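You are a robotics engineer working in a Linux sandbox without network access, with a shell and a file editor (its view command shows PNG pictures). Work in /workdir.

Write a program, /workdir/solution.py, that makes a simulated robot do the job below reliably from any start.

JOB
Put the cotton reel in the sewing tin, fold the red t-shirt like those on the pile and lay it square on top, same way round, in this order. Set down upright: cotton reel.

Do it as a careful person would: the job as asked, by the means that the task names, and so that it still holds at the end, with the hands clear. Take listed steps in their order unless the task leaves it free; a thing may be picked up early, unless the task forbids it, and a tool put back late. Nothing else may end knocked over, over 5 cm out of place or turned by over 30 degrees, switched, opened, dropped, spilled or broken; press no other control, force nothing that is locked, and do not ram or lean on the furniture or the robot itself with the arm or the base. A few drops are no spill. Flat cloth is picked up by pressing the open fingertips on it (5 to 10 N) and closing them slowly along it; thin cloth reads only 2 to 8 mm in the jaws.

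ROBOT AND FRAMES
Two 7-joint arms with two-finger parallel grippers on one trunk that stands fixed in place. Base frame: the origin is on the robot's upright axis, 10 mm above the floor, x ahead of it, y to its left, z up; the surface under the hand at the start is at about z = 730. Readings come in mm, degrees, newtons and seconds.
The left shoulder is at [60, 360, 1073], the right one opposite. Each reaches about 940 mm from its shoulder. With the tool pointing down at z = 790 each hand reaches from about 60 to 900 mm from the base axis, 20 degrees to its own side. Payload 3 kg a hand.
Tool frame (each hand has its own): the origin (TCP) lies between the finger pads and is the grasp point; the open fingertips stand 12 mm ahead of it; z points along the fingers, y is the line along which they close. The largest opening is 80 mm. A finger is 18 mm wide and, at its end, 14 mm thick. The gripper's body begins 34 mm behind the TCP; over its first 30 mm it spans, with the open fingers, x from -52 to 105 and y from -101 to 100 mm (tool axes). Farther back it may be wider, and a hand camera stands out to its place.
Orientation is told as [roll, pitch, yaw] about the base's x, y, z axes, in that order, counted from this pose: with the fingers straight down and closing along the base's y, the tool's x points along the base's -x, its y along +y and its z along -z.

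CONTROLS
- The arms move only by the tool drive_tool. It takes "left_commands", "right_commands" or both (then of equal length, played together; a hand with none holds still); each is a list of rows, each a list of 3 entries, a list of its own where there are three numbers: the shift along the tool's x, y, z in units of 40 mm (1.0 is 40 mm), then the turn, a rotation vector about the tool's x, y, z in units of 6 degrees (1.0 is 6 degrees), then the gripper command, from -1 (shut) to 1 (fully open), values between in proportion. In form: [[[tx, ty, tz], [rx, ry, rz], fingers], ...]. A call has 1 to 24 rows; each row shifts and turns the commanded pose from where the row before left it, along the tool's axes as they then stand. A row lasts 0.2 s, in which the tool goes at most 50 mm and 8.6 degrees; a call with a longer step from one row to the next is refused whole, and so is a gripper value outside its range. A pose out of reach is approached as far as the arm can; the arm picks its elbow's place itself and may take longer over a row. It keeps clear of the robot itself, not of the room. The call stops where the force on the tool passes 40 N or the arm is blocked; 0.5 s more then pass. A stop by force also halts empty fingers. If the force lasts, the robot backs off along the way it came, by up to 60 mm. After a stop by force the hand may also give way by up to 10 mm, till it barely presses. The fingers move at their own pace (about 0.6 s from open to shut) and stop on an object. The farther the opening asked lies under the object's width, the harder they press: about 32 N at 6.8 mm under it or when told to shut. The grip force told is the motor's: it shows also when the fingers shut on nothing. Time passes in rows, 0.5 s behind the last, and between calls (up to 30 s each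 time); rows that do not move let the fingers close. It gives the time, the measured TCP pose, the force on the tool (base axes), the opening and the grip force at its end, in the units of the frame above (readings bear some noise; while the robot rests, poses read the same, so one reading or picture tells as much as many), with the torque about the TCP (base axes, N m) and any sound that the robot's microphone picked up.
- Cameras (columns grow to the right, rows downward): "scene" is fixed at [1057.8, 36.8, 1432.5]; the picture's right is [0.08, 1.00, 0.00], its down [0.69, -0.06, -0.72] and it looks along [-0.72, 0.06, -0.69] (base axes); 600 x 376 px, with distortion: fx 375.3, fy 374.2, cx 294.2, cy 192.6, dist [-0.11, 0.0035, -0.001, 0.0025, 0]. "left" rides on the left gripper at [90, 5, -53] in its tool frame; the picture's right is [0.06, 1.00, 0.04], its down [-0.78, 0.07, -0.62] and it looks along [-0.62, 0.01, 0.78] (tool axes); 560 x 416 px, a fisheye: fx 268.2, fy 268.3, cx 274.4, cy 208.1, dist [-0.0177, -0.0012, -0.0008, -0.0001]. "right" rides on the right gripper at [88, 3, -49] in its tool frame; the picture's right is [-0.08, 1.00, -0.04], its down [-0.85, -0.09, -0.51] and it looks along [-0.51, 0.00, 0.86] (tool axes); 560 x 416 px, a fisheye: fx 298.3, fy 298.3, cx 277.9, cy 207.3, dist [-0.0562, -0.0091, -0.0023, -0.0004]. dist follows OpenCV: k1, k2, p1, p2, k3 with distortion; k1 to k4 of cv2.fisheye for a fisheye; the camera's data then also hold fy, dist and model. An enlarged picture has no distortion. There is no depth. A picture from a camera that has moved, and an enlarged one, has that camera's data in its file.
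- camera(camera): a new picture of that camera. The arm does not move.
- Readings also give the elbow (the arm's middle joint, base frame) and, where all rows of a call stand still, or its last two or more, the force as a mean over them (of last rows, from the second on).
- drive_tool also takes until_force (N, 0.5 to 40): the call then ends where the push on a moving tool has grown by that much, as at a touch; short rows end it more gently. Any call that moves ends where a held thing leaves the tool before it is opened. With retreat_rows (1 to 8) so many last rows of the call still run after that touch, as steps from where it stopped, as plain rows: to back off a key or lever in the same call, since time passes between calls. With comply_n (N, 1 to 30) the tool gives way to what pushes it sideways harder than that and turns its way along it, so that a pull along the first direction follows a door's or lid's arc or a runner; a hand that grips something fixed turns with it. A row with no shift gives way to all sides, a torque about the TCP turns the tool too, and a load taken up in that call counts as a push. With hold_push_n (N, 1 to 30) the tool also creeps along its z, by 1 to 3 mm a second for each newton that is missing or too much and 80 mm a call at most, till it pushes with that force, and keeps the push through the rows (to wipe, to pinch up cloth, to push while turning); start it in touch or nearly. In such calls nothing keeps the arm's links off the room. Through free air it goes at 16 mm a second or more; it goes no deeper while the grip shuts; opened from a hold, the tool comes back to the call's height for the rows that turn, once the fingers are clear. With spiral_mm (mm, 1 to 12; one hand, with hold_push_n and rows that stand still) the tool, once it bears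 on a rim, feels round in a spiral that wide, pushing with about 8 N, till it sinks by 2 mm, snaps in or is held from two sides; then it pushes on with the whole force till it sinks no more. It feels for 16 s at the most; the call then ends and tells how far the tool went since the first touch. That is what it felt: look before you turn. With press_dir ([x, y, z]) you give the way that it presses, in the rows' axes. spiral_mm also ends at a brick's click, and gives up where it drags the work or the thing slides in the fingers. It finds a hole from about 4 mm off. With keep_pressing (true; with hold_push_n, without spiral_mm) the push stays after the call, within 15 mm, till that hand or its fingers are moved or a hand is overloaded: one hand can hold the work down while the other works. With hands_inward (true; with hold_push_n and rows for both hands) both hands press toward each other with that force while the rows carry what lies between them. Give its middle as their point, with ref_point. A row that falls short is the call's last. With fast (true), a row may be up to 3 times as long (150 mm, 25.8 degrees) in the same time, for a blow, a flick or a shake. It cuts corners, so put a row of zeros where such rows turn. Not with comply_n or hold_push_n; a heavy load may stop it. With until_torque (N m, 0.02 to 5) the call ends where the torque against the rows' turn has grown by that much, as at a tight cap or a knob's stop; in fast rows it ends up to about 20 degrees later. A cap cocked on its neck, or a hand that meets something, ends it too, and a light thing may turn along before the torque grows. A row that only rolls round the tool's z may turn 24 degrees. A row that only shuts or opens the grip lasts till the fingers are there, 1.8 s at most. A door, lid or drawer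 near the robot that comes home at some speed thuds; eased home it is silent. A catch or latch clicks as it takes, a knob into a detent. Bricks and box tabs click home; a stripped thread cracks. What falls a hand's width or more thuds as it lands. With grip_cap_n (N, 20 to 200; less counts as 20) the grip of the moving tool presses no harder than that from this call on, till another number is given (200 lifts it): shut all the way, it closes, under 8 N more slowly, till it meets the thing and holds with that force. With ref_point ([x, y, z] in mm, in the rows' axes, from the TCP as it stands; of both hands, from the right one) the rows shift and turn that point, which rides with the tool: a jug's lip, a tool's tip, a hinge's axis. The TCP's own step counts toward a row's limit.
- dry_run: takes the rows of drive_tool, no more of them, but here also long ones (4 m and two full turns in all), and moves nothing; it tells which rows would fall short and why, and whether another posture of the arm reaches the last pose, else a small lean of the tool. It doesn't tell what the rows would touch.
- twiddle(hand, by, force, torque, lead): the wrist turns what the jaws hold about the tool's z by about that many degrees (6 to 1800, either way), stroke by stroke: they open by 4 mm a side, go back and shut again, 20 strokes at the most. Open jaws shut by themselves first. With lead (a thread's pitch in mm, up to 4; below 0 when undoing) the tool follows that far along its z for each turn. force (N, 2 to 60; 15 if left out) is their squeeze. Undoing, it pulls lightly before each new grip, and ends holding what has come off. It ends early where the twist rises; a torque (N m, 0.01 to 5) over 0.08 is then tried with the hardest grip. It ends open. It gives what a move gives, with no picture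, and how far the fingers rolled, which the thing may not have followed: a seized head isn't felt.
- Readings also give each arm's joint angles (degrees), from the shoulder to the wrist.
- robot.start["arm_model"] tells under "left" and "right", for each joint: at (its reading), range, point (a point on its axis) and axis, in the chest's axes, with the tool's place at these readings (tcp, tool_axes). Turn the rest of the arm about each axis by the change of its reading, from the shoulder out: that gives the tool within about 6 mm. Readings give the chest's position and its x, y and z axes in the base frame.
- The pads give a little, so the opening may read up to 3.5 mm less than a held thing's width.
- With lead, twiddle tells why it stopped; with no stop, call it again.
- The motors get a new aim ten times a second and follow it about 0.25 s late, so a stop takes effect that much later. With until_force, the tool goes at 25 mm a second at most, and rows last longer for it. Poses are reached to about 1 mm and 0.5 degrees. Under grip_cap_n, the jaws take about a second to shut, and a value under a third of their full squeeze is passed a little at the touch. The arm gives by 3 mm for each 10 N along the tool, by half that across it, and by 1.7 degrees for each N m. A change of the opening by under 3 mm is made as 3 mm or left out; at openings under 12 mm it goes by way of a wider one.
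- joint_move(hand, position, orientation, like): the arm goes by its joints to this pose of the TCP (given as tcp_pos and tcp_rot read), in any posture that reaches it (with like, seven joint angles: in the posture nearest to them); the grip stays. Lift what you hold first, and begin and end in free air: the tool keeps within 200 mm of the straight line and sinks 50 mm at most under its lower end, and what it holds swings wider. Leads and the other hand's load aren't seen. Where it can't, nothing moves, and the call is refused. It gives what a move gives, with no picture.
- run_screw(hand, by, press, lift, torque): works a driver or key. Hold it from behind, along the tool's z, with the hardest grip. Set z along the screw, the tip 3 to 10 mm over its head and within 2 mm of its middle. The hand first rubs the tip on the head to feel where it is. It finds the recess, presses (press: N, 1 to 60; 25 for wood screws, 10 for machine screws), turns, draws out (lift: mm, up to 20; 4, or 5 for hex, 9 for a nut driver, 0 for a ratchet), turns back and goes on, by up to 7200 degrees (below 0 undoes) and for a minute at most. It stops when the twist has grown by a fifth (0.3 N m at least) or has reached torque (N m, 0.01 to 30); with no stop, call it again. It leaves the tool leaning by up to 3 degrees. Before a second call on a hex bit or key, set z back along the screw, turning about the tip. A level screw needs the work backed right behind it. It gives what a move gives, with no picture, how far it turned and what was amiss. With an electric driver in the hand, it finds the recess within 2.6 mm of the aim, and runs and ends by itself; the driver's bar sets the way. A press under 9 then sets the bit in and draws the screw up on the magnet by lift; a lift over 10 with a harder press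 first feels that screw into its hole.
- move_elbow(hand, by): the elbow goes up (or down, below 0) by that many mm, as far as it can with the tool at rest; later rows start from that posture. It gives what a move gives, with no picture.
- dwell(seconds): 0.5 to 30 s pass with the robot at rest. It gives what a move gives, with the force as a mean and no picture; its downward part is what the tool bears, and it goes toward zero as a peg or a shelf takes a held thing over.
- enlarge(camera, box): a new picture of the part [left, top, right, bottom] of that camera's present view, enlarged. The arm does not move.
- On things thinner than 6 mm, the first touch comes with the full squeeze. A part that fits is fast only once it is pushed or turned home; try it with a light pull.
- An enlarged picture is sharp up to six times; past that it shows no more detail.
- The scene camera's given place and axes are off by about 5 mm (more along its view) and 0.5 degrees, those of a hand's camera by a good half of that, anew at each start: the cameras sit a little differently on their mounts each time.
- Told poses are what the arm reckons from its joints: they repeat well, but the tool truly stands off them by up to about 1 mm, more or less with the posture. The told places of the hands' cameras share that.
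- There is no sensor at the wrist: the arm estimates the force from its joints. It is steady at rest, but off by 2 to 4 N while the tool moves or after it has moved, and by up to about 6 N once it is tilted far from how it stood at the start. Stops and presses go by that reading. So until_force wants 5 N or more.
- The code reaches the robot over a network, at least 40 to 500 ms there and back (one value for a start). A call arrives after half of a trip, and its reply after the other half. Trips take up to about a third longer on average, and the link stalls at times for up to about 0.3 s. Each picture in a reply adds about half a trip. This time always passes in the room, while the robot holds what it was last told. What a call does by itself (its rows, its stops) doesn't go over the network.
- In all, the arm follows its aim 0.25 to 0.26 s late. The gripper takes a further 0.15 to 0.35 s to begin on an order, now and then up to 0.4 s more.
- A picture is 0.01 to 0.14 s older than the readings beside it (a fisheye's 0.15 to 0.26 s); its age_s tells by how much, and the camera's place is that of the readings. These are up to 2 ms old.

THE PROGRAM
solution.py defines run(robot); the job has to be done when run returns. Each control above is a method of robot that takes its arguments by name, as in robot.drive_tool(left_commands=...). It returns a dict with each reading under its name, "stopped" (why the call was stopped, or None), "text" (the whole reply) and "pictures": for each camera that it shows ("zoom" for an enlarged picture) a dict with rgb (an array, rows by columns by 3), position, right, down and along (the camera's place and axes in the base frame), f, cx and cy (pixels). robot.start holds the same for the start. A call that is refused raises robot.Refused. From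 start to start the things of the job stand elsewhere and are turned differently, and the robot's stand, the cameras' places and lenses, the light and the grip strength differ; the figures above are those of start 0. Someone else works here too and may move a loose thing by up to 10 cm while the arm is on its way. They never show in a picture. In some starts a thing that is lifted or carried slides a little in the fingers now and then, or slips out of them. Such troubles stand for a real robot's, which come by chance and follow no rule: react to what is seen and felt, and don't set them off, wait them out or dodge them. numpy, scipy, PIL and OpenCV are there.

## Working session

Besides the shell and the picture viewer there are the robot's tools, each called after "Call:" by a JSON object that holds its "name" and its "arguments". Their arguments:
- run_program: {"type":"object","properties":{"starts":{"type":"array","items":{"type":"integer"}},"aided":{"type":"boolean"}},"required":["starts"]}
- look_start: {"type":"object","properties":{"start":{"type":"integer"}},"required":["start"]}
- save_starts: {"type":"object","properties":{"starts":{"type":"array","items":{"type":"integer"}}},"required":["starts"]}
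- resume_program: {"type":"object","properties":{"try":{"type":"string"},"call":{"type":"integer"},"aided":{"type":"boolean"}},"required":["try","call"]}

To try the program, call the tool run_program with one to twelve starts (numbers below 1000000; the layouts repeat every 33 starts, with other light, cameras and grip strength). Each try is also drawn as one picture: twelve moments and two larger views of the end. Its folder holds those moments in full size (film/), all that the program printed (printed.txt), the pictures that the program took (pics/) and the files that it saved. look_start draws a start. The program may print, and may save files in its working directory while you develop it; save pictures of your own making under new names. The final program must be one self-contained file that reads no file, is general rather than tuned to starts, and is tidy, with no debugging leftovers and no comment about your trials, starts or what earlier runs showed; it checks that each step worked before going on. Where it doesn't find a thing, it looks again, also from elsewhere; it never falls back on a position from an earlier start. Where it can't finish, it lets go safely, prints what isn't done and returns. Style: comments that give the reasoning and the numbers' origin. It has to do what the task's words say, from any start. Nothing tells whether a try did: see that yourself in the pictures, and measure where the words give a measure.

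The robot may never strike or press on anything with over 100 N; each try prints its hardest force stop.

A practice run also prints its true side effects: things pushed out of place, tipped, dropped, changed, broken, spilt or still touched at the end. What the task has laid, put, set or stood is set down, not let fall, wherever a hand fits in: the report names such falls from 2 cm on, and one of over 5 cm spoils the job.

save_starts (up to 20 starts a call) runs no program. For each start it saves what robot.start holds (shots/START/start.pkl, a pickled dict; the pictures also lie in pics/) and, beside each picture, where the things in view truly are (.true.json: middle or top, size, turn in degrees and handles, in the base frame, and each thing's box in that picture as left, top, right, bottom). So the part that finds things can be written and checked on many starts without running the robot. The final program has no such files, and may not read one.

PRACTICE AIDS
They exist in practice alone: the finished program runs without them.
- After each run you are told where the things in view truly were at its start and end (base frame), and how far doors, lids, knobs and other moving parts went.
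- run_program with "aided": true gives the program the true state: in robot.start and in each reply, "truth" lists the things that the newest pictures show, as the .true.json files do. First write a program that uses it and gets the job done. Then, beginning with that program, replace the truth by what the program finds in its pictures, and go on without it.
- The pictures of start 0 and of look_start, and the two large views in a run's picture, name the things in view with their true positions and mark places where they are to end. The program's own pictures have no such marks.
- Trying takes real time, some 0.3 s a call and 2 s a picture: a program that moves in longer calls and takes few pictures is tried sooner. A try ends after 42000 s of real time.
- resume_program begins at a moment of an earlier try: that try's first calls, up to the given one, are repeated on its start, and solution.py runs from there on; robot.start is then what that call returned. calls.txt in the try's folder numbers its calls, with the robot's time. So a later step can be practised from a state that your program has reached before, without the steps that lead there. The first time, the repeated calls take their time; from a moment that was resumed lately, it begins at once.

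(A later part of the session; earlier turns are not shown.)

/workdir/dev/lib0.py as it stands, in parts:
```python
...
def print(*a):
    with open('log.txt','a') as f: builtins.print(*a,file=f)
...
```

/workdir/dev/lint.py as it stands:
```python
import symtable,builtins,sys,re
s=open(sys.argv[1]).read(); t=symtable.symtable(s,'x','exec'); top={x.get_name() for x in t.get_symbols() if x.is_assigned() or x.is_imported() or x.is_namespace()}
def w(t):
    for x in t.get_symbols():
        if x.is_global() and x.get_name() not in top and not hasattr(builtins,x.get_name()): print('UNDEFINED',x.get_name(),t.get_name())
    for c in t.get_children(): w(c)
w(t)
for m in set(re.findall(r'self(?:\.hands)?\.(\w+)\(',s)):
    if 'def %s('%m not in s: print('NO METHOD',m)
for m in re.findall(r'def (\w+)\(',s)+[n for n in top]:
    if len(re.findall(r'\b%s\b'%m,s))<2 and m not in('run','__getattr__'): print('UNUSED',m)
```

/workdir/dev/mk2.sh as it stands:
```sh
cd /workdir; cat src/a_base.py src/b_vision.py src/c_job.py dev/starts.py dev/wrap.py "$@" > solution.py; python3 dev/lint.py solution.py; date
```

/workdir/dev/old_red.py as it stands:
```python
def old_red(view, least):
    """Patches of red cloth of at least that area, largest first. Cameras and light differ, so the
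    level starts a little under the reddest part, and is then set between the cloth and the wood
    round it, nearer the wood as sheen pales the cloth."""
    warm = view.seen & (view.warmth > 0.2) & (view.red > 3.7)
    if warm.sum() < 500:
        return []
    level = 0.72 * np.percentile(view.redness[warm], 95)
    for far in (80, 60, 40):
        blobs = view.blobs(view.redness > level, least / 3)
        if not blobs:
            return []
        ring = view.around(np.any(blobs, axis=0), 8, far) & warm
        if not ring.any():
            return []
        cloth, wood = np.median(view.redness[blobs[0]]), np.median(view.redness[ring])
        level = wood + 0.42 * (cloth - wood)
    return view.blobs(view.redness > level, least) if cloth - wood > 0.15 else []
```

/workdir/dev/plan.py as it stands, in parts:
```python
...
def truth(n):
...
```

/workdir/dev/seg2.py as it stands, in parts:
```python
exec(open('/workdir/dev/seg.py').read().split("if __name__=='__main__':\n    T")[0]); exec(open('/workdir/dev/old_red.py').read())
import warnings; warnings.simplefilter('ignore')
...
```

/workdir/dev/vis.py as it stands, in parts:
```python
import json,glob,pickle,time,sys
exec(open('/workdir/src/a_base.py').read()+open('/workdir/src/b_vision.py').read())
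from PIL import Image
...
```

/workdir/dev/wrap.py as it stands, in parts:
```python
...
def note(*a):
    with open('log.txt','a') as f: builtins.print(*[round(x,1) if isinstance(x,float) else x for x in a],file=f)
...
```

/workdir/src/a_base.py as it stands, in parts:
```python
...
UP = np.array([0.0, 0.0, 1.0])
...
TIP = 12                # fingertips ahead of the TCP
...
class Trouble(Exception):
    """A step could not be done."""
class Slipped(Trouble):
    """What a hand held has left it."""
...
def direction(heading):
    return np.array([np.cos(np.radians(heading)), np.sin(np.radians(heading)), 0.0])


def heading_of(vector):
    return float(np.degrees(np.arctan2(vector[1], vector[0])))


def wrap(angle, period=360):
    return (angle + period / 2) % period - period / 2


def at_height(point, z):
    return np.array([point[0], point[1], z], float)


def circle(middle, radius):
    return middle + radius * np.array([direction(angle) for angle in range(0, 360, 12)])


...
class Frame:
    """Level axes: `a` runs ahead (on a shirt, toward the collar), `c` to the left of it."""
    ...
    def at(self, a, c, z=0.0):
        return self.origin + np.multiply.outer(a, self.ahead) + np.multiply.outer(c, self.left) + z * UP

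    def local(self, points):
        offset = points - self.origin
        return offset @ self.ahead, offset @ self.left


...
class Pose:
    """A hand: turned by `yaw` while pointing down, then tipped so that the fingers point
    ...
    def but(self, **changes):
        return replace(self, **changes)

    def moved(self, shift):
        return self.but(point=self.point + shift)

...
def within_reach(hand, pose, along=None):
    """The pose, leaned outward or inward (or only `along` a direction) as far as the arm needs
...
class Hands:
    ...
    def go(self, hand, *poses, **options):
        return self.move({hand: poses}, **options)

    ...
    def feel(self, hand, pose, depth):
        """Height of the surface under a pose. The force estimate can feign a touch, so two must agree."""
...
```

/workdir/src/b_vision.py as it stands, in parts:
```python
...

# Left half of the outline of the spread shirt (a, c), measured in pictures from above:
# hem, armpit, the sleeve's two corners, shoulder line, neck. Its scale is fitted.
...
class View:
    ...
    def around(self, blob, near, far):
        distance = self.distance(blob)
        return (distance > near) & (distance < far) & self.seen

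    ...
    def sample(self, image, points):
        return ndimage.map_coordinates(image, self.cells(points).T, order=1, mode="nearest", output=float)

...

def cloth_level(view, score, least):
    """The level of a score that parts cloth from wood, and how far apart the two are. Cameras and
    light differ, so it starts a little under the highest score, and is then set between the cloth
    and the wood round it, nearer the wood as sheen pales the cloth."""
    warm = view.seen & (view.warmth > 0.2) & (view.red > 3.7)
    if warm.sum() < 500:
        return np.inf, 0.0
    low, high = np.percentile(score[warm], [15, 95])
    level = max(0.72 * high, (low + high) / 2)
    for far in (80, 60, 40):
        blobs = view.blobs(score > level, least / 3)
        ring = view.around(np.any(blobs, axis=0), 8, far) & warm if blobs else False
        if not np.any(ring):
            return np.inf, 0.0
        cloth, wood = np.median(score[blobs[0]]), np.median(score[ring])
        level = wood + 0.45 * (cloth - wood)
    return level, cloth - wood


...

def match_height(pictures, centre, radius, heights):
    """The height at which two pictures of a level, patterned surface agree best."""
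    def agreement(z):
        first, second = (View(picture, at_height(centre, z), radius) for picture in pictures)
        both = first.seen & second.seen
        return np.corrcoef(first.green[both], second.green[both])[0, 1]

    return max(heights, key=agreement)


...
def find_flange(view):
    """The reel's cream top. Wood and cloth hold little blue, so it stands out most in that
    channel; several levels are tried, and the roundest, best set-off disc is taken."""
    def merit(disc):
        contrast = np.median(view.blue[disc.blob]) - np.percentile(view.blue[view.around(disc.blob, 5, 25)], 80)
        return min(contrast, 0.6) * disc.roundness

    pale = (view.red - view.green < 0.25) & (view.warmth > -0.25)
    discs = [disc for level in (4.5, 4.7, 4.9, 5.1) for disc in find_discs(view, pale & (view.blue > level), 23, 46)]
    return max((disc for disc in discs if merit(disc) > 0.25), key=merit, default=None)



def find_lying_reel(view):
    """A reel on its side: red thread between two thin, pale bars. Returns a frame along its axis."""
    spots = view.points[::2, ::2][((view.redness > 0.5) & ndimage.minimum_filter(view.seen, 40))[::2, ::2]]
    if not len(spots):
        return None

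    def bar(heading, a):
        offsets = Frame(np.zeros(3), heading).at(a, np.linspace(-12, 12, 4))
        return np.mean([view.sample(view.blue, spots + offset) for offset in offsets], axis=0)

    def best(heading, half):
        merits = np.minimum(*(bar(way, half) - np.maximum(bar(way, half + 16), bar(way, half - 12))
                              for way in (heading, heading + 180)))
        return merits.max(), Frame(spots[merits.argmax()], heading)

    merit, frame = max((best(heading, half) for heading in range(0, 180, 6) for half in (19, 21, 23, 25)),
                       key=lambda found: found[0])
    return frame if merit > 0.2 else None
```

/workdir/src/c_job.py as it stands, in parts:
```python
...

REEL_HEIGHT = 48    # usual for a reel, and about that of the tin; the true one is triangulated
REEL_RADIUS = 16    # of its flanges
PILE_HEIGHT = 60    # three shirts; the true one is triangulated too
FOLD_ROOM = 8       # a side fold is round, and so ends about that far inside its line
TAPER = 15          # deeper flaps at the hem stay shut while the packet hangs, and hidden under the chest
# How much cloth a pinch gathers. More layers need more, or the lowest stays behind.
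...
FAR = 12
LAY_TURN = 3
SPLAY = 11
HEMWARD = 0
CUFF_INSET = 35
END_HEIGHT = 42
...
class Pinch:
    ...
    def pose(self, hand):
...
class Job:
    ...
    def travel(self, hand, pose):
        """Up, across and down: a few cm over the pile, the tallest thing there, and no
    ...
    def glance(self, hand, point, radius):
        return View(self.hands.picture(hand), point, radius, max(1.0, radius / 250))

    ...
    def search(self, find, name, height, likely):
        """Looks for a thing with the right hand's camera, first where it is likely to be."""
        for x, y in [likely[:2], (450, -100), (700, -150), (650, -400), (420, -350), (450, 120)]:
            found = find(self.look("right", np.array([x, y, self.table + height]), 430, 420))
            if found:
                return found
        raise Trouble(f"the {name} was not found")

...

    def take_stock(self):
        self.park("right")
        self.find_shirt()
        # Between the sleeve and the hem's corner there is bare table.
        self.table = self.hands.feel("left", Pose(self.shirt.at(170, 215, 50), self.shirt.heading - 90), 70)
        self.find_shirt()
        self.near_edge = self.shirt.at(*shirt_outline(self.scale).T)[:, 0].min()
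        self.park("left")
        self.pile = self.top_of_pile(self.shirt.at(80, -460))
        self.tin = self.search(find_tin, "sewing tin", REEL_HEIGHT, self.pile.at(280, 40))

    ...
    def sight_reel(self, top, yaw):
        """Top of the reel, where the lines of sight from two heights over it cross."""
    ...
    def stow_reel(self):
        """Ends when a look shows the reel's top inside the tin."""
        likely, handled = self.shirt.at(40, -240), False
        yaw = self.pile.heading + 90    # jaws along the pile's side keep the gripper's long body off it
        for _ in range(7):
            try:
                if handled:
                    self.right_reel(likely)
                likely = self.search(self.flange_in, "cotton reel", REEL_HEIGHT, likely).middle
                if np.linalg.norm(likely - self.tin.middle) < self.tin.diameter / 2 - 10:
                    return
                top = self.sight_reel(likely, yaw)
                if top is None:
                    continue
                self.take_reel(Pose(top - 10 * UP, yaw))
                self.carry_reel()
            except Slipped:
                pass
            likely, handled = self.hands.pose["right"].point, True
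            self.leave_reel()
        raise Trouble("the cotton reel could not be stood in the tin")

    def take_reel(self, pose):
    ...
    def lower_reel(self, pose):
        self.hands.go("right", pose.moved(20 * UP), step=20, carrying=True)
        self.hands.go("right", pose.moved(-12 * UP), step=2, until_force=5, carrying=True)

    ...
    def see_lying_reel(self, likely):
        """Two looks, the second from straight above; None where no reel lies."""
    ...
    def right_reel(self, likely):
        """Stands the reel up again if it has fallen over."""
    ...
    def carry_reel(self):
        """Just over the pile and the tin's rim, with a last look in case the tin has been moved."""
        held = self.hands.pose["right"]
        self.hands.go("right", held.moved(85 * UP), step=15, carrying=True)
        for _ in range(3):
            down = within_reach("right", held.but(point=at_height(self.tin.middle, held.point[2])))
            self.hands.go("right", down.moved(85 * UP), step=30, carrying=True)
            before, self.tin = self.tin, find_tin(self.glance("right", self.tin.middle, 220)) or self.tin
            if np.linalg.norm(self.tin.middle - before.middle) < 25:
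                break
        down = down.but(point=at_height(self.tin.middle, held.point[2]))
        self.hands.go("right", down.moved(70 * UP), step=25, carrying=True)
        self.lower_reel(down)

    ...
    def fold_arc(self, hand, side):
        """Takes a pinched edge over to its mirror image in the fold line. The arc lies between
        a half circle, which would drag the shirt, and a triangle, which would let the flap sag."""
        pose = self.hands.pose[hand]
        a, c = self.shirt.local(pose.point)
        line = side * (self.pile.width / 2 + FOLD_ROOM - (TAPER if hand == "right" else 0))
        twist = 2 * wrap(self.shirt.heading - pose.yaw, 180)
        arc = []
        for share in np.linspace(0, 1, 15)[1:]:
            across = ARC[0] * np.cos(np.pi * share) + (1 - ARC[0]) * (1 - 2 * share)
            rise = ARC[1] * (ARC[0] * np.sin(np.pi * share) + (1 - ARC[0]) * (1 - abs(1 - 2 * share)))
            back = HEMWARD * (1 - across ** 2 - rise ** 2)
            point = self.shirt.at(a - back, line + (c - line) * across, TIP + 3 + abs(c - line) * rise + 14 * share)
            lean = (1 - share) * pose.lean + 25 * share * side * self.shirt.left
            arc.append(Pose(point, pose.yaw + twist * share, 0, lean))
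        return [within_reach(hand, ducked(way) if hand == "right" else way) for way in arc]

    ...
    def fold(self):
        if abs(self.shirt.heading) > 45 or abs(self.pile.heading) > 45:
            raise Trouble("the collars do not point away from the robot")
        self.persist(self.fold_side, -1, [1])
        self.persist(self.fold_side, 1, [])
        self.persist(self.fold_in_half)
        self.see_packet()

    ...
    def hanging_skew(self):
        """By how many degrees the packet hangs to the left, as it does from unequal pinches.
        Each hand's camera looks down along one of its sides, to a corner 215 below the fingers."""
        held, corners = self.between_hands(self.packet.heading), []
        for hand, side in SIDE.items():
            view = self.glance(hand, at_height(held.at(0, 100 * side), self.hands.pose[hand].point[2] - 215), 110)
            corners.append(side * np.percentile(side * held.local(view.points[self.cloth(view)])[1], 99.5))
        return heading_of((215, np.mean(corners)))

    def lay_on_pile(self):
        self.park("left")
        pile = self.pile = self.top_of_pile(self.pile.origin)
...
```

View /tmp/a.png

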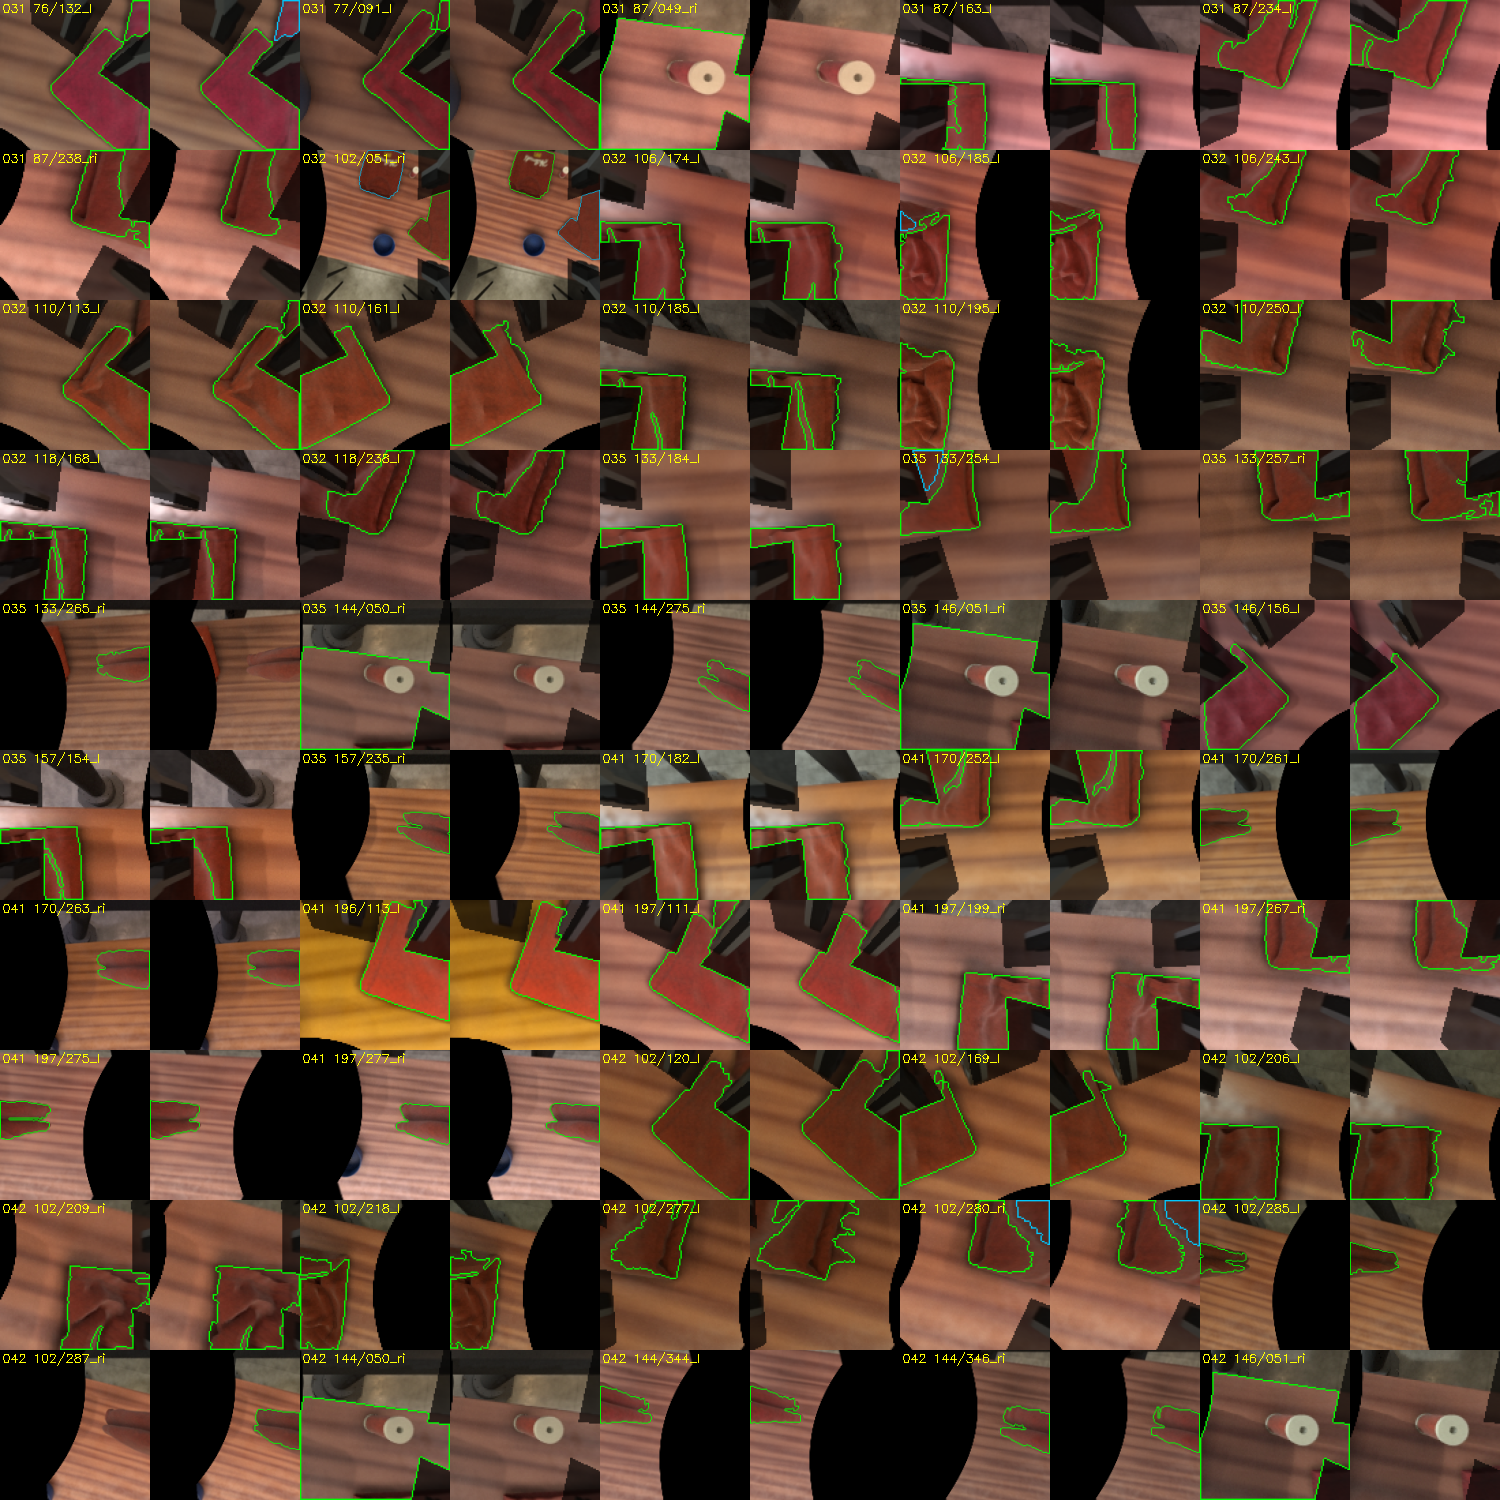

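```bash
cd /workdir && cat dev/m_reel.py && python3 - <<'E'
import sys; sys.path.insert(0,'/workdir/dev'); from ed import *
f='/workdir/src/b_vision.py'
s=open(f).read(); a,b=s.index('def cloth_level'),s.index('def match_height')
s=s[:a]+'''def patches(view, score, least):
    """Patches of at least that area whose score stands out from the wood's, largest first. Cameras
    and light differ, so the level starts a little under the highest score, and is then set between
    the cloth and the wood round it, nearer the wood as sheen pales the cloth."""
    warm = view.seen & (view.warmth > 0.2) & (view.red > 3.7)
    if warm.sum() < 500:
        return []
    low, high = np.percentile(score[warm], [15, 95])
    level = max(0.72 * high, (low + high) / 2)
    for far in (80, 60, 40):
        blobs = view.blobs(score > level, least / 3)
        ring = blobs and view.around(np.any(blobs, axis=0), 8, far) & warm
        if not np.any(ring):
            return []
        cloth, wood = np.median(score[blobs[0]]), np.median(score[ring])
        level = wood + 0.42 * (cloth - wood)
    return view.blobs(score > level, least) if cloth - wood > 0.17 else []


def red_patches(view, least):
    """Red cloth. It is also darker than the wood, but so are shadows: that counts only where colour fails."""
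    darkness = np.where(view.red - view.green > 0.25, 4.6 - view.green, 0)
    return patches(view, view.redness, least) or patches(view, view.redness + 0.4 * darkness, least)


'''+s[b:]
s=s.replace("key=merit, default=None)\n\n\n\n","key=merit, default=None)\n\n\n")
s+='''

def hole_contrast(view, reel):
    """The reel's top has a hole, 7 across, and its foot is plain. For a lying reel's near face:
    by how much its darkest spot is darker than all of a ring round that spot."""
    c, z = np.mgrid[-7:8, -7:8].reshape(2, -1)
    spots = reel.at(-REEL_HEIGHT / 2, c) + np.outer(REEL_RADIUS + z, UP)
    ring = [view.sample(view.green, spots + x * reel.left + y * UP) for x, y, _ in circle(0, 6)]
    return np.max(np.min(ring, axis=0) - view.sample(view.green, spots))


'''
s=s.replace("# Left half of the outline","REEL_HEIGHT = 48    # usual for a reel, and about that of the tin; the true one is triangulated\nREEL_RADIUS = 16    # of its flanges\n\n# Left half of the outline").replace("else None\n\n\n\n\ndef hole","else None\n\n\ndef hole")
open(f,'w').write(s)

f='/workdir/src/a_base.py'
fn(f,'feel','''    def touch_down(self, hand, pose, **options):
        """Sinks toward a pose till it touches. The force estimate can feign a touch, so two must agree."""
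        last = np.inf
        for _ in range(6):
            if not self.go(hand, pose, step=2, until_force=5, **options):
                break
            height = self.pose[hand].point[2]
            if abs(height - last) < 1.5:
                return True
            last = height
            self.go(hand, self.pose[hand].moved(8 * UP), **options)
        return False
''')
f='/workdir/src/c_job.py'
sub(f,"REEL_HEIGHT = 48    # usual for a reel, and about that of the tin; the true one is triangulated\nREEL_RADIUS = 16    # of its flanges\n","",
'''        # Between the sleeve and the hem's corner there is bare table.
        self.table = self.hands.feel("left", Pose(self.shirt.at(170, 215, 50), self.shirt.heading - 90), 70)
''','''        self.feel_table()
''',
'''    def take_stock(self):''','''    def feel_table(self):
        """Between the sleeve and the hem's corner there is bare table."""
        above = Pose(self.shirt.at(170, 215, 100), self.shirt.heading - 90)
        self.hands.go("left", above, above.moved(-50 * UP))
        if not self.hands.touch_down("left", above.moved(-120 * UP)):
            raise Trouble("the table was not felt")
        self.table = self.hands.pose["left"].point[2] - TIP
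        self.hands.go("left", above)

    def take_stock(self):''',
'''                if handled:
                    self.right_reel(likely)
                likely = self.search(self.flange_in, "cotton reel", REEL_HEIGHT, likely).middle
                if np.linalg.norm(likely - self.tin.middle) < self.tin.diameter / 2 - 10:
                    return
                top = self.sight_reel(likely, yaw)
                if top is None:
                    continue
                self.take_reel(Pose(top - 10 * UP, yaw))
                self.carry_reel()
''','''                lying = handled and self.see_lying_reel(likely)
                if lying:
                    self.right_reel(lying)
                else:
                    likely = self.search(self.flange_in, "cotton reel", REEL_HEIGHT, likely).middle
                    if np.linalg.norm(likely - self.tin.middle) < self.tin.diameter / 2 - 10:
                        return
                    top = self.sight_reel(likely, yaw)
                    if top is None:
                        continue
                    self.take_reel(Pose(top - 10 * UP, yaw))
                    self.carry_reel()
''',
'''        for _ in range(7):
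            try:''','''        for _ in range(12):
            try:''',
'''        self.hands.go("right", pose.moved(-12 * UP), step=2, until_force=5, carrying=True)''','''        self.hands.touch_down("right", pose.moved(-12 * UP), carrying=True)''',
'''        """Just over the pile and the tin's rim, with a last look in case the tin has been moved."""
        held = self.hands.pose["right"]
        self.hands.go("right", held.moved(85 * UP), step=15, carrying=True)
''','''        """Round the pile's corner and just over the tin's rim, with a last look in case the tin has been moved."""
        held = self.hands.pose["right"]
        corner = at_height(self.pile.at(self.pile.length / 2 + 50, self.pile.width / 2 + 60), held.point[2] + 85)
        self.hands.go("right", held.moved(85 * UP), step=15, carrying=True)
        self.hands.go("right", within_reach("right", held.but(point=corner)), step=30, carrying=True)
''',
'''            corners.append(side * np.percentile(side * held.local(view.points[self.cloth(view)])[1], 99.5))
        return heading_of((215, np.mean(corners)))''','''            try:
                corners.append(side * np.percentile(side * held.local(view.points[self.cloth(view)])[1], 99.5))
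            except Trouble:
                return 0.0      # seen so aslant, sheen can hide the cloth
        return heading_of((215, np.mean(corners)))''',
"FOLD_ROOM = 8 ","FOLD_ROOM = 13","TAPER = 15 ","TAPER = 27 ","LAY_TURN = 3\nSPLAY = 11\nHEMWARD = 0\nCUFF_INSET = 35","LAY_TURN = 2.3\nSPLAY = 12\nHEMWARD = 0\nCUFF_INSET = 20",
'''(TAPER if hand == "right" else 0))''','''(TAPER if hand == "right" else 4 * side))''')
fn(f,'right_reel','''    def right_reel(self, reel):
        """Takes the next step toward standing a fallen reel up again."""
        heading = self.pile.heading
        spot = self.pile.at(0, self.pile.width / 2 + 125)
        reel = Frame(reel.origin, heading + wrap(reel.heading - heading, 180))
        if abs(reel.heading - heading) > 20 or np.linalg.norm((reel.origin - spot)[:2]) > 25:
            # Held high, by its flanges' faces, it can be taken even next to the pile. It is laid
            # parallel to the pile's side and more than half the gripper's body away from it.
            grip = Pose(reel.at(0, 0, REEL_RADIUS + TIP), 90 + wrap(reel.heading, 180), 68)
            goal = Pose(at_height(spot, grip.point[2]), heading + 90, 0)
        elif self.top_is_near(reel):
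            # A quarter turn brings that end up. The camera's side can dip by only 24 degrees so near the table.
            grip = Pose(reel.at(-12, 0, REEL_RADIUS + 5), reel.heading, 60, 24 * reel.ahead)
            goal = Pose(at_height(spot, self.table + REEL_HEIGHT - 12), heading, 0, -64 * direction(heading))
        else:
            grip = Pose(reel.at(0, 0, REEL_RADIUS + 5), reel.heading, 60)
            goal = Pose(at_height(spot, grip.point[2]), heading + 180, 0)
        held = self.take_reel(grip)
        self.hands.go("right", held.moved(30 * UP), goal.moved(25 * UP), step=15, carrying=True)
        self.lower_reel(goal)

    def top_is_near(self, reel):
        self.travel("right", Pose(reel.at(-15, 0, 55), reel.heading))
        return hole_contrast(self.glance("right", reel.at(0, 0, REEL_RADIUS), 60), reel) > 0.1
''')
E
tail -22 src/a_base.py; python3 dev/seg2.py 0.97 031 032 035 041 042
```

```text
def whole(robot):
    j=Job(robot); j.take_stock(); rnd=random.Random(j.table); H=j.hands
    p=j.search(j.flange_in,'reel',REEL_HEIGHT,j.shirt.at(40,-240)).middle; h=j.pile.heading
    t=robot.truth['cotton reel']; top=at_height(t['centre'],t['foot_top_z'][1])
    held=j.take_reel(Pose(top-10*UP,h+90)); spot=at_height(j.pile.at(0,j.pile.width/2+125),held.point[2])
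    H.go('right',held.moved(20*UP)); j.lower_reel(Pose(spot,h+90,0)); j.leave_reel()
    held=j.take_reel(Pose(spot,h,70,-64*direction(h))); H.go('right',held.moved(20*UP))
    j.lower_reel(Pose(at_height(spot,j.table+20),h,0,24*direction(h))); j.leave_reel()
    held=j.take_reel(Pose(at_height(spot+13*direction(h),j.table+32),h+90)); H.go('right',held.moved(20*UP))
    q=at_height(j.pile.at(rnd.uniform(-40,80),j.pile.width/2+rnd.uniform(30,230)),held.point[2]); j.lower_reel(Pose(q,rnd.uniform(0,180),0)); j.leave_reel()
    note('-----'); j.right_reel(q+40*direction(rnd.uniform(0,360))); j.stow_reel()
            self.reading = self.robot.joint_move(
                hand=hand, position=self.reading[hand + "_tcp_pos"], orientation=self.reading[hand + "_tcp_rot"],
                like=[heading, 20, 0, 125, 0, 35, heading + self.pose[hand].yaw * SIDE[hand]])

    def grip(self, hands, opening):
        """A call of one row that stands still lasts till the fingers are there."""
        self.play({hand: [self._measured(hand, opening)] for hand in hands})

    def touch_down(self, hand, pose, **options):
        """Sinks toward a pose till it touches. The force estimate can feign a touch, so two must agree."""
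        last = np.inf
        for _ in range(6):
            if not self.go(hand, pose, step=2, until_force=5, **options):
                break
            height = self.pose[hand].point[2]
            if abs(height - last) < 1.5:
                return True
            last = height
            self.go(hand, self.pose[hand].moved(8 * UP), **options)
        return False


2249 12
```

View /tmp/a.png

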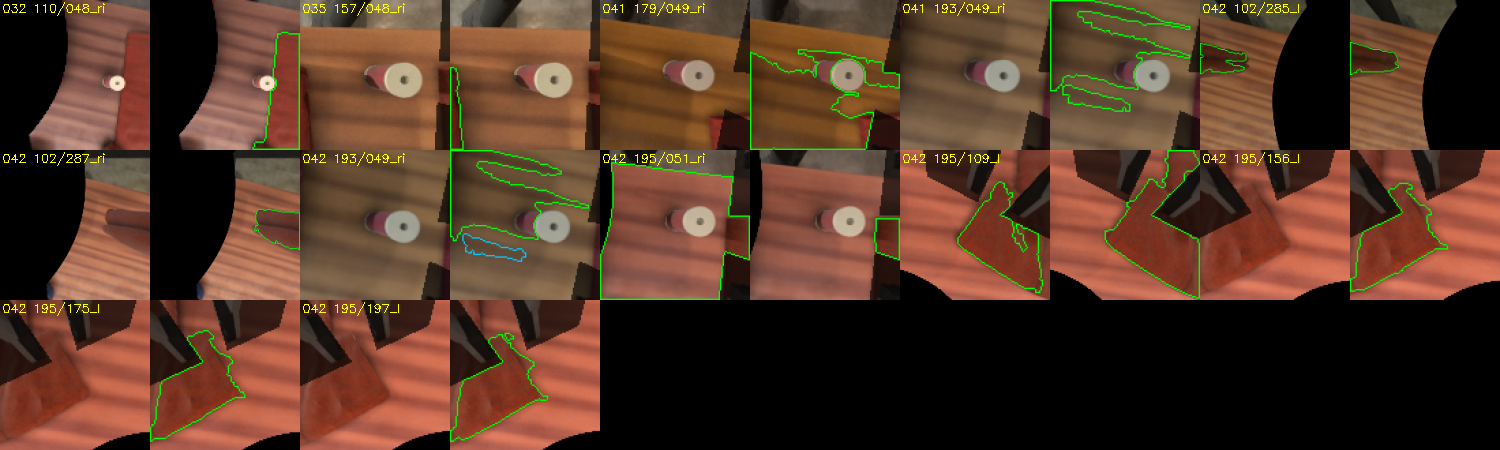

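```bash
cd /workdir && python3 - <<'E'
s=open('/workdir/dev/m_reel.py').read()
s=s.replace("Pose(q,rnd.uniform(0,180),0)","Pose(q,rnd.choice([rnd.uniform(0,180),rnd.uniform(190,215),rnd.uniform(-40,-10)]),0)").replace("rnd.uniform(30,230)","rnd.uniform(30,150)")
s=s[:s.index("    note('-----')")]+'''    note('-----'); import inspect
    real=j.search; first=[1]
    def search(*a):
        if first: first.pop(); raise Slipped('test')
        return real(*a)
    j.search=search; j.stow_reel(); note('REEL',robot.truth['cotton reel']['tilt']); j.fold(); j.lay_on_pile(); print('Done')
_hc=hole_contrast
def hole_contrast(v,r):
    x=_hc(v,r); note('hole_contrast reel %.2f'%x); Image.fromarray(np.clip(np.exp(v.green),0,255).astype('uint8')).save('o_hole_%d.png'%time.time()); return x
VARY=dict(HEMWARD=[0,50])
'''
open('/workdir/dev/m_reel.py','w').write(s)
E
bash dev/mk2.sh dev/m_reel.py
```

```text
UNUSED STARTS
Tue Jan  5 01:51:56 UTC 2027
```

Call:
{"name": "run_program", "arguments": {"starts": [195,102,194,177,193,134,146,182,165,173,183,190], "aided": true}}

```text
start 195: the program ran to its end; ended at 565 s after 290 calls; force stops 0; side effects: none; picture: runs/043_start195/film.png
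truly, at the start (base frame, mm): cotton reel middle [338.0, -13.0, 753.0], turned -4.0 degrees; sewing tin top [675.0, -182.0, 734.0], turned 41.0 degrees; red t-shirt middle [600.0, 243.0, 733.0], its own corners (two of the hem, then the upper outer ends) [[334.0, 69.0, 732.0], [347.0, 434.0, 733.0], [736.0, 513.0, 733.0], [718.0, -36.0, 733.0]], the middle of its top edge [824.0, 235.0, 732.0], 100% lying open; sewing tin middle [675.0, -182.0, 755.0], turned 41.0 degrees; folded red t-shirt middle [392.0, -238.0, 782.0], turned -95.0 degrees; folded red t-shirt middle [394.0, -236.0, 761.0], turned -93.0 degrees; folded red t-shirt middle [397.0, -244.0, 741.0], turned -96.0 degrees
truly, at the end (base frame, mm): cotton reel middle [421.0, -16.0, 747.0], turned 83.0 degrees; sewing tin top [675.0, -182.0, 734.0], turned 41.0 degrees; red t-shirt middle [600.0, 243.0, 733.0], its own corners (two of the hem, then the upper outer ends) [[334.0, 69.0, 732.0], [347.0, 434.0, 733.0], [736.0, 513.0, 733.0], [718.0, -36.0, 733.0]], the middle of its top edge [824.0, 235.0, 732.0], 100% lying open; folded red t-shirt middle [392.0, -238.0, 782.0], turned -95.0 degrees; folded red t-shirt middle [394.0, -236.0, 761.0], turned -93.0 degrees; folded red t-shirt middle [397.0, -244.0, 741.0], turned -96.0 degrees; sewing tin middle [675.0, -182.0, 755.0], turned 41.0 degrees

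start 102: the program ran to its end; ended at 511 s after 278 calls; force stops 0; side effects: none; picture: runs/043_start102/film.png
truly, at the start (base frame, mm): cotton reel middle [422.0, 16.0, 772.0], turned 18.0 degrees; sewing tin top [813.0, -153.0, 754.0], turned 2.0 degrees; red t-shirt middle [687.0, 285.0, 752.0], its own corners (two of the hem, then the upper outer ends) [[399.0, 152.0, 751.0], [465.0, 511.0, 752.0], [862.0, 532.0, 752.0], [763.0, -8.0, 752.0]], the middle of its top edge [908.0, 244.0, 751.0], 100% lying open; folded red t-shirt middle [425.0, -160.0, 802.0], turned -105.0 degrees; folded red t-shirt middle [422.0, -160.0, 781.0], turned -104.0 degrees; folded red t-shirt middle [426.0, -169.0, 760.0], turned -107.0 degrees; sewing tin middle [813.0, -153.0, 774.0], turned 2.0 degrees
truly, at the end (base frame, mm): cotton reel middle [487.0, 58.0, 767.0], turned 75.0 degrees; sewing tin top [813.0, -153.0, 754.0], turned 2.0 degrees; red t-shirt middle [687.0, 285.0, 752.0], its own corners (two of the hem, then the upper outer ends) [[399.0, 152.0, 751.0], [465.0, 511.0, 752.0], [862.0, 532.0, 752.0], [763.0, -8.0, 752.0]], the middle of its top edge [908.0, 244.0, 751.0], 100% lying open; folded red t-shirt middle [425.0, -160.0, 802.0], turned -105.0 degrees; folded red t-shirt middle [422.0, -160.0, 781.0], turned -104.0 degrees; folded red t-shirt middle [426.0, -169.0, 760.0], turned -107.0 degrees; sewing tin middle [813.0, -153.0, 774.0], turned 2.0 degrees

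start 194: the program ran to its end; ended at 464 s after 258 calls; force stops 0; side effects: none; picture: runs/043_start194/film.png
truly, at the start (base frame, mm): cotton reel middle [510.0, -66.0, 769.0], turned 13.0 degrees; sewing tin top [731.0, -204.0, 749.0], turned -26.0 degrees; red t-shirt middle [666.0, 162.0, 747.0], its own corners (two of the hem, then the upper outer ends) [[385.0, 15.0, 747.0], [433.0, 377.0, 748.0], [828.0, 418.0, 748.0], [756.0, -126.0, 748.0]], the middle of its top edge [888.0, 133.0, 746.0], 100% lying open; folded red t-shirt middle [421.0, -230.0, 797.0], turned -99.0 degrees; folded red t-shirt middle [423.0, -227.0, 776.0], turned -98.0 degrees; sewing tin middle [731.0, -204.0, 771.0], turned -26.0 degrees; folded red t-shirt middle [426.0, -235.0, 755.0], turned -101.0 degrees
truly, at the end (base frame, mm): cotton reel middle [467.0, -13.0, 760.0], turned -101.0 degrees; sewing tin top [731.0, -204.0, 749.0], turned -26.0 degrees; red t-shirt middle [666.0, 163.0, 747.0], its own corners (two of the hem, then the upper outer ends) [[387.0, 15.0, 746.0], [433.0, 377.0, 748.0], [828.0, 418.0, 748.0], [756.0, -126.0, 748.0]], the middle of its top edge [888.0, 133.0, 746.0], 100% lying open; folded red t-shirt middle [418.0, -253.0, 776.0], turned -110.0 degrees; folded red t-shirt middle [418.0, -257.0, 797.0], turned -118.0 degrees; folded red t-shirt middle [421.0, -259.0, 755.0], turned -111.0 degrees; sewing tin middle [731.0, -204.0, 771.0], turned -26.0 degrees

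start 177: the program ran to its end; ended at 702 s after 303 calls; force stops 0; side effects: none; picture: runs/043_start177/film.png
truly, at the start (base frame, mm): cotton reel middle [262.0, -103.0, 757.0], turned -30.0 degrees; sewing tin top [695.0, -387.0, 736.0], turned -37.0 degrees; red t-shirt middle [624.0, 63.0, 735.0], its own corners (two of the hem, then the upper outer ends) [[375.0, -134.0, 734.0], [355.0, 230.0, 735.0], [735.0, 344.0, 735.0], [767.0, -203.0, 735.0]], the middle of its top edge [848.0, 76.0, 734.0], 100% lying open; folded red t-shirt middle [371.0, -388.0, 784.0], turned -101.0 degrees; folded red t-shirt middle [368.0, -389.0, 764.0], turned -100.0 degrees; folded red t-shirt middle [373.0, -398.0, 743.0], turned -102.0 degrees; sewing tin middle [695.0, -387.0, 757.0], turned -37.0 degrees
truly, at the end (base frame, mm): cotton reel middle [426.0, -168.0, 747.0], turned 78.0 degrees; sewing tin top [695.0, -387.0, 736.0], turned -37.0 degrees; red t-shirt middle [624.0, 63.0, 735.0], its own corners (two of the hem, then the upper outer ends) [[376.0, -134.0, 734.0], [355.0, 230.0, 735.0], [735.0, 345.0, 735.0], [767.0, -204.0, 735.0]], the middle of its top edge [848.0, 76.0, 734.0], 100% lying open; folded red t-shirt middle [371.0, -388.0, 784.0], turned -101.0 degrees; folded red t-shirt middle [368.0, -389.0, 764.0], turned -100.0 degrees; folded red t-shirt middle [373.0, -398.0, 743.0], turned -102.0 degrees; sewing tin middle [695.0, -387.0, 757.0], turned -37.0 degrees

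start 193: the program ran to its end; ended at 536 s after 291 calls; force stops 0; side effects: none; picture: runs/043_start193/film.png
truly, at the start (base frame, mm): cotton reel middle [424.0, -54.0, 768.0], turned 17.0 degrees; sewing tin top [631.0, -311.0, 747.0], turned 6.0 degrees; red t-shirt middle [619.0, 218.0, 745.0], its own corners (two of the hem, then the upper outer ends) [[343.0, 61.0, 744.0], [377.0, 424.0, 745.0], [770.0, 480.0, 745.0], [720.0, -67.0, 745.0]], the middle of its top edge [842.0, 198.0, 744.0], 100% lying open; folded red t-shirt middle [390.0, -261.0, 794.0], turned -101.0 degrees; folded red t-shirt middle [388.0, -261.0, 773.0], turned -100.0 degrees; sewing tin middle [631.0, -311.0, 769.0], turned 6.0 degrees; folded red t-shirt middle [392.0, -270.0, 753.0], turned -102.0 degrees
truly, at the end (base frame, mm): cotton reel middle [439.0, -43.0, 758.0], turned -102.0 degrees; sewing tin top [631.0, -311.0, 747.0], turned 6.0 degrees; red t-shirt middle [619.0, 218.0, 745.0], its own corners (two of the hem, then the upper outer ends) [[343.0, 61.0, 744.0], [377.0, 424.0, 745.0], [770.0, 480.0, 745.0], [720.0, -67.0, 745.0]], the middle of its top edge [842.0, 198.0, 744.0], 100% lying open; folded red t-shirt middle [390.0, -261.0, 794.0], turned -101.0 degrees; folded red t-shirt middle [388.0, -261.0, 773.0], turned -100.0 degrees; folded red t-shirt middle [392.0, -270.0, 753.0], turned -102.0 degrees; sewing tin middle [631.0, -311.0, 769.0], turned 6.0 degrees

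start 134: the program ran to its end; ended at 615 s after 293 calls; force stops 1, the hardest at 40 N; side effects: none; picture: runs/043_start134/film.png
truly, at the start (base frame, mm): cotton reel middle [467.0, -39.0, 757.0], turned 13.0 degrees; sewing tin top [766.0, -201.0, 738.0], turned 34.0 degrees; red t-shirt middle [571.0, 245.0, 737.0], its own corners (two of the hem, then the upper outer ends) [[368.0, 1.0, 736.0], [272.0, 352.0, 737.0], [621.0, 543.0, 737.0], [766.0, 14.0, 737.0]], the middle of its top edge [787.0, 304.0, 736.0], 100% lying open; folded red t-shirt middle [491.0, -264.0, 786.0], turned -76.0 degrees; folded red t-shirt middle [491.0, -259.0, 765.0], turned -74.0 degrees; folded red t-shirt middle [500.0, -265.0, 745.0], turned -77.0 degrees; sewing tin middle [766.0, -201.0, 757.0], turned 34.0 degrees
truly, at the end (base frame, mm): cotton reel middle [447.0, -51.0, 751.0], turned -77.0 degrees; sewing tin top [766.0, -201.0, 738.0], turned 34.0 degrees; red t-shirt middle [571.0, 245.0, 737.0], its own corners (two of the hem, then the upper outer ends) [[368.0, 1.0, 736.0], [272.0, 352.0, 737.0], [621.0, 543.0, 737.0], [766.0, 14.0, 737.0]], the middle of its top edge [787.0, 304.0, 736.0], 100% lying open; folded red t-shirt middle [491.0, -264.0, 786.0], turned -76.0 degrees; folded red t-shirt middle [491.0, -259.0, 765.0], turned -74.0 degrees; folded red t-shirt middle [500.0, -265.0, 745.0], turned -77.0 degrees; sewing tin middle [766.0, -201.0, 757.0], turned 34.0 degrees

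start 146: the program ran to its end; ended at 573 s after 278 calls; force stops 0; side effects: none; picture: runs/043_start146/film.png
truly, at the start (base frame, mm): cotton reel middle [398.0, 35.0, 757.0], turned 1.0 degrees; sewing tin top [692.0, -231.0, 737.0], turned -20.0 degrees; red t-shirt middle [706.0, 301.0, 735.0], its own corners (two of the hem, then the upper outer ends) [[469.0, 89.0, 735.0], [426.0, 452.0, 736.0], [800.0, 589.0, 736.0], [864.0, 43.0, 736.0]], the middle of its top edge [928.0, 327.0, 735.0], 100% lying open; folded red t-shirt middle [470.0, -194.0, 785.0], turned -101.0 degrees; folded red t-shirt middle [467.0, -194.0, 764.0], turned -100.0 degrees; folded red t-shirt middle [472.0, -203.0, 743.0], turned -103.0 degrees; sewing tin middle [692.0, -231.0, 760.0], turned -20.0 degrees
truly, at the end (base frame, mm): cotton reel middle [517.0, 25.0, 749.0], turned -102.0 degrees; sewing tin top [692.0, -231.0, 737.0], turned -20.0 degrees; red t-shirt middle [706.0, 301.0, 735.0], its own corners (two of the hem, then the upper outer ends) [[469.0, 89.0, 735.0], [426.0, 452.0, 736.0], [800.0, 589.0, 736.0], [864.0, 43.0, 736.0]], the middle of its top edge [928.0, 327.0, 735.0], 100% lying open; folded red t-shirt middle [470.0, -194.0, 785.0], turned -101.0 degrees; folded red t-shirt middle [467.0, -194.0, 764.0], turned -100.0 degrees; folded red t-shirt middle [472.0, -203.0, 743.0], turned -103.0 degrees; sewing tin middle [692.0, -231.0, 760.0], turned -20.0 degrees

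start 182: the program ran to its end; ended at 555 s after 282 calls; force stops 0; side effects: none; picture: runs/043_start182/film.png
truly, at the start (base frame, mm): cotton reel middle [445.0, -20.0, 768.0], turned -9.0 degrees; sewing tin top [795.0, -255.0, 748.0], turned 37.0 degrees; red t-shirt middle [650.0, 170.0, 747.0], its own corners (two of the hem, then the upper outer ends) [[369.0, 27.0, 746.0], [419.0, 387.0, 746.0], [801.0, 305.0, 769.0], [741.0, -114.0, 746.0]], the middle of its top edge [871.0, 145.0, 746.0], 100% lying open; folded red t-shirt middle [416.0, -234.0, 796.0], turned -100.0 degrees; folded red t-shirt middle [417.0, -232.0, 775.0], turned -99.0 degrees; sewing tin middle [795.0, -255.0, 768.0], turned 37.0 degrees; folded red t-shirt middle [419.0, -240.0, 755.0], turned -101.0 degrees
truly, at the end (base frame, mm): cotton reel middle [459.0, -11.0, 761.0], turned -103.0 degrees; sewing tin top [795.0, -255.0, 748.0], turned 37.0 degrees; red t-shirt middle [650.0, 170.0, 748.0], its own corners (two of the hem, then the upper outer ends) [[371.0, 27.0, 746.0], [419.0, 387.0, 746.0], [801.0, 305.0, 769.0], [741.0, -114.0, 746.0]], the middle of its top edge [871.0, 145.0, 746.0], 100% lying open; folded red t-shirt middle [416.0, -234.0, 796.0], turned -100.0 degrees; folded red t-shirt middle [417.0, -232.0, 775.0], turned -99.0 degrees; folded red t-shirt middle [419.0, -240.0, 755.0], turned -101.0 degrees; sewing tin middle [795.0, -255.0, 768.0], turned 37.0 degrees

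start 165: the program ran to its end; ended at 72 s after 37 calls; force stops 0; side effects: none; picture: runs/043_start165/film.png
truly, at the start (base frame, mm): cotton reel middle [302.0, 78.0, 756.0], turned 178.0 degrees; sewing tin top [670.0, -136.0, 735.0], turned -11.0 degrees; red t-shirt middle [649.0, 250.0, 733.0], its own corners (two of the hem, then the upper outer ends) [[392.0, 64.0, 732.0], [387.0, 428.0, 733.0], [772.0, 527.0, 733.0], [781.0, -22.0, 733.0]], the middle of its top edge [873.0, 254.0, 732.0], 100% lying open; folded red t-shirt middle [434.0, -210.0, 782.0], turned -91.0 degrees; folded red t-shirt middle [432.0, -209.0, 761.0], turned -90.0 degrees; folded red t-shirt middle [437.0, -217.0, 741.0], turned -93.0 degrees; sewing tin middle [670.0, -136.0, 757.0], turned -11.0 degrees
truly, at the end (base frame, mm): cotton reel middle [340.0, -8.0, 756.0], turned 179.0 degrees; sewing tin top [670.0, -136.0, 735.0], turned -11.0 degrees; red t-shirt middle [649.0, 250.0, 733.0], its own corners (two of the hem, then the upper outer ends) [[392.0, 64.0, 732.0], [387.0, 428.0, 733.0], [772.0, 527.0, 733.0], [781.0, -22.0, 733.0]], the middle of its top edge [873.0, 254.0, 732.0], 100% lying open; folded red t-shirt middle [432.0, -209.0, 761.0], turned -90.0 degrees; folded red t-shirt middle [434.0, -210.0, 782.0], turned -91.0 degrees; folded red t-shirt middle [437.0, -217.0, 741.0], turned -93.0 degrees; sewing tin middle [670.0, -136.0, 757.0], turned -11.0 degrees

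start 173: the program ran to its end; ended at 541 s after 291 calls; force stops 0; side effects: none; picture: runs/043_start173/film.png
truly, at the start (base frame, mm): cotton reel middle [448.0, -93.0, 762.0], turned 12.0 degrees; sewing tin top [796.0, -247.0, 743.0], turned 5.0 degrees; red t-shirt middle [593.0, 208.0, 741.0], its own corners (two of the hem, then the upper outer ends) [[333.0, 27.0, 741.0], [334.0, 391.0, 742.0], [721.0, 482.0, 742.0], [719.0, -67.0, 742.0]], the middle of its top edge [817.0, 208.0, 741.0], 100% lying open; folded red t-shirt middle [452.0, -284.0, 791.0], turned -89.0 degrees; folded red t-shirt middle [453.0, -280.0, 770.0], turned -88.0 degrees; folded red t-shirt middle [459.0, -288.0, 749.0], turned -91.0 degrees; sewing tin middle [796.0, -247.0, 766.0], turned 5.0 degrees
truly, at the end (base frame, mm): cotton reel middle [454.0, -57.0, 755.0], turned -90.0 degrees; sewing tin top [796.0, -247.0, 743.0], turned 5.0 degrees; red t-shirt middle [593.0, 208.0, 741.0], its own corners (two of the hem, then the upper outer ends) [[333.0, 27.0, 741.0], [334.0, 391.0, 742.0], [721.0, 482.0, 742.0], [719.0, -67.0, 742.0]], the middle of its top edge [817.0, 208.0, 741.0], 100% lying open; folded red t-shirt middle [452.0, -284.0, 791.0], turned -89.0 degrees; folded red t-shirt middle [453.0, -280.0, 770.0], turned -88.0 degrees; folded red t-shirt middle [459.0, -288.0, 749.0], turned -91.0 degrees; sewing tin middle [796.0, -247.0, 766.0], turned 5.0 degrees

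start 183: the program ran to its end; ended at 575 s after 292 calls; force stops 0; side effects: none; picture: runs/043_start183/film.png
truly, at the start (base frame, mm): cotton reel middle [282.0, 42.0, 773.0], turned 14.0 degrees; sewing tin top [659.0, -83.0, 754.0], turned 46.0 degrees; red t-shirt middle [515.0, 330.0, 752.0], its own corners (two of the hem, then the upper outer ends) [[269.0, 129.0, 751.0], [242.0, 493.0, 752.0], [621.0, 614.0, 752.0], [662.0, 66.0, 752.0]], the middle of its top edge [738.0, 347.0, 751.0], 100% lying open; folded red t-shirt middle [387.0, -170.0, 801.0], turned -89.0 degrees; folded red t-shirt middle [384.0, -170.0, 781.0], turned -88.0 degrees; folded red t-shirt middle [391.0, -178.0, 760.0], turned -91.0 degrees; sewing tin middle [659.0, -83.0, 775.0], turned 46.0 degrees
truly, at the end (base frame, mm): cotton reel middle [386.0, 60.0, 767.0], turned -90.0 degrees; sewing tin top [659.0, -83.0, 754.0], turned 46.0 degrees; red t-shirt middle [515.0, 330.0, 752.0], its own corners (two of the hem, then the upper outer ends) [[269.0, 129.0, 751.0], [242.0, 493.0, 752.0], [621.0, 614.0, 752.0], [662.0, 66.0, 752.0]], the middle of its top edge [738.0, 347.0, 751.0], 100% lying open; folded red t-shirt middle [387.0, -170.0, 801.0], turned -89.0 degrees; folded red t-shirt middle [384.0, -170.0, 781.0], turned -88.0 degrees; folded red t-shirt middle [391.0, -178.0, 760.0], turned -91.0 degrees; sewing tin middle [659.0, -83.0, 775.0], turned 46.0 degrees

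start 190: the program ran to its end; ended at 536 s after 292 calls; force stops 0; side effects: none; picture: runs/043_start190/film.png
truly, at the start (base frame, mm): cotton reel middle [385.0, -105.0, 769.0], turned 5.0 degrees; sewing tin top [766.0, -247.0, 750.0], turned 14.0 degrees; red t-shirt middle [617.0, 180.0, 748.0], its own corners (two of the hem, then the upper outer ends) [[369.0, -18.0, 747.0], [346.0, 346.0, 748.0], [727.0, 462.0, 748.0], [760.0, -86.0, 748.0]], the middle of its top edge [840.0, 194.0, 747.0], 100% lying open; folded red t-shirt middle [485.0, -293.0, 797.0], turned -91.0 degrees; sewing tin middle [766.0, -247.0, 772.0], turned 14.0 degrees; folded red t-shirt middle [485.0, -292.0, 776.0], turned -90.0 degrees; folded red t-shirt middle [488.0, -300.0, 756.0], turned -93.0 degrees
truly, at the end (base frame, mm): cotton reel middle [491.0, -69.0, 762.0], turned 89.0 degrees; sewing tin top [766.0, -247.0, 750.0], turned 14.0 degrees; red t-shirt middle [617.0, 180.0, 748.0], its own corners (two of the hem, then the upper outer ends) [[369.0, -18.0, 747.0], [346.0, 346.0, 748.0], [727.0, 462.0, 748.0], [760.0, -86.0, 748.0]], the middle of its top edge [840.0, 194.0, 747.0], 100% lying open; folded red t-shirt middle [485.0, -293.0, 776.0], turned -90.0 degrees; folded red t-shirt middle [484.0, -302.0, 797.0], turned -91.0 degrees; folded red t-shirt middle [488.0, -300.0, 756.0], turned -93.0 degrees; sewing tin middle [766.0, -247.0, 772.0], turned 14.0 degrees
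```

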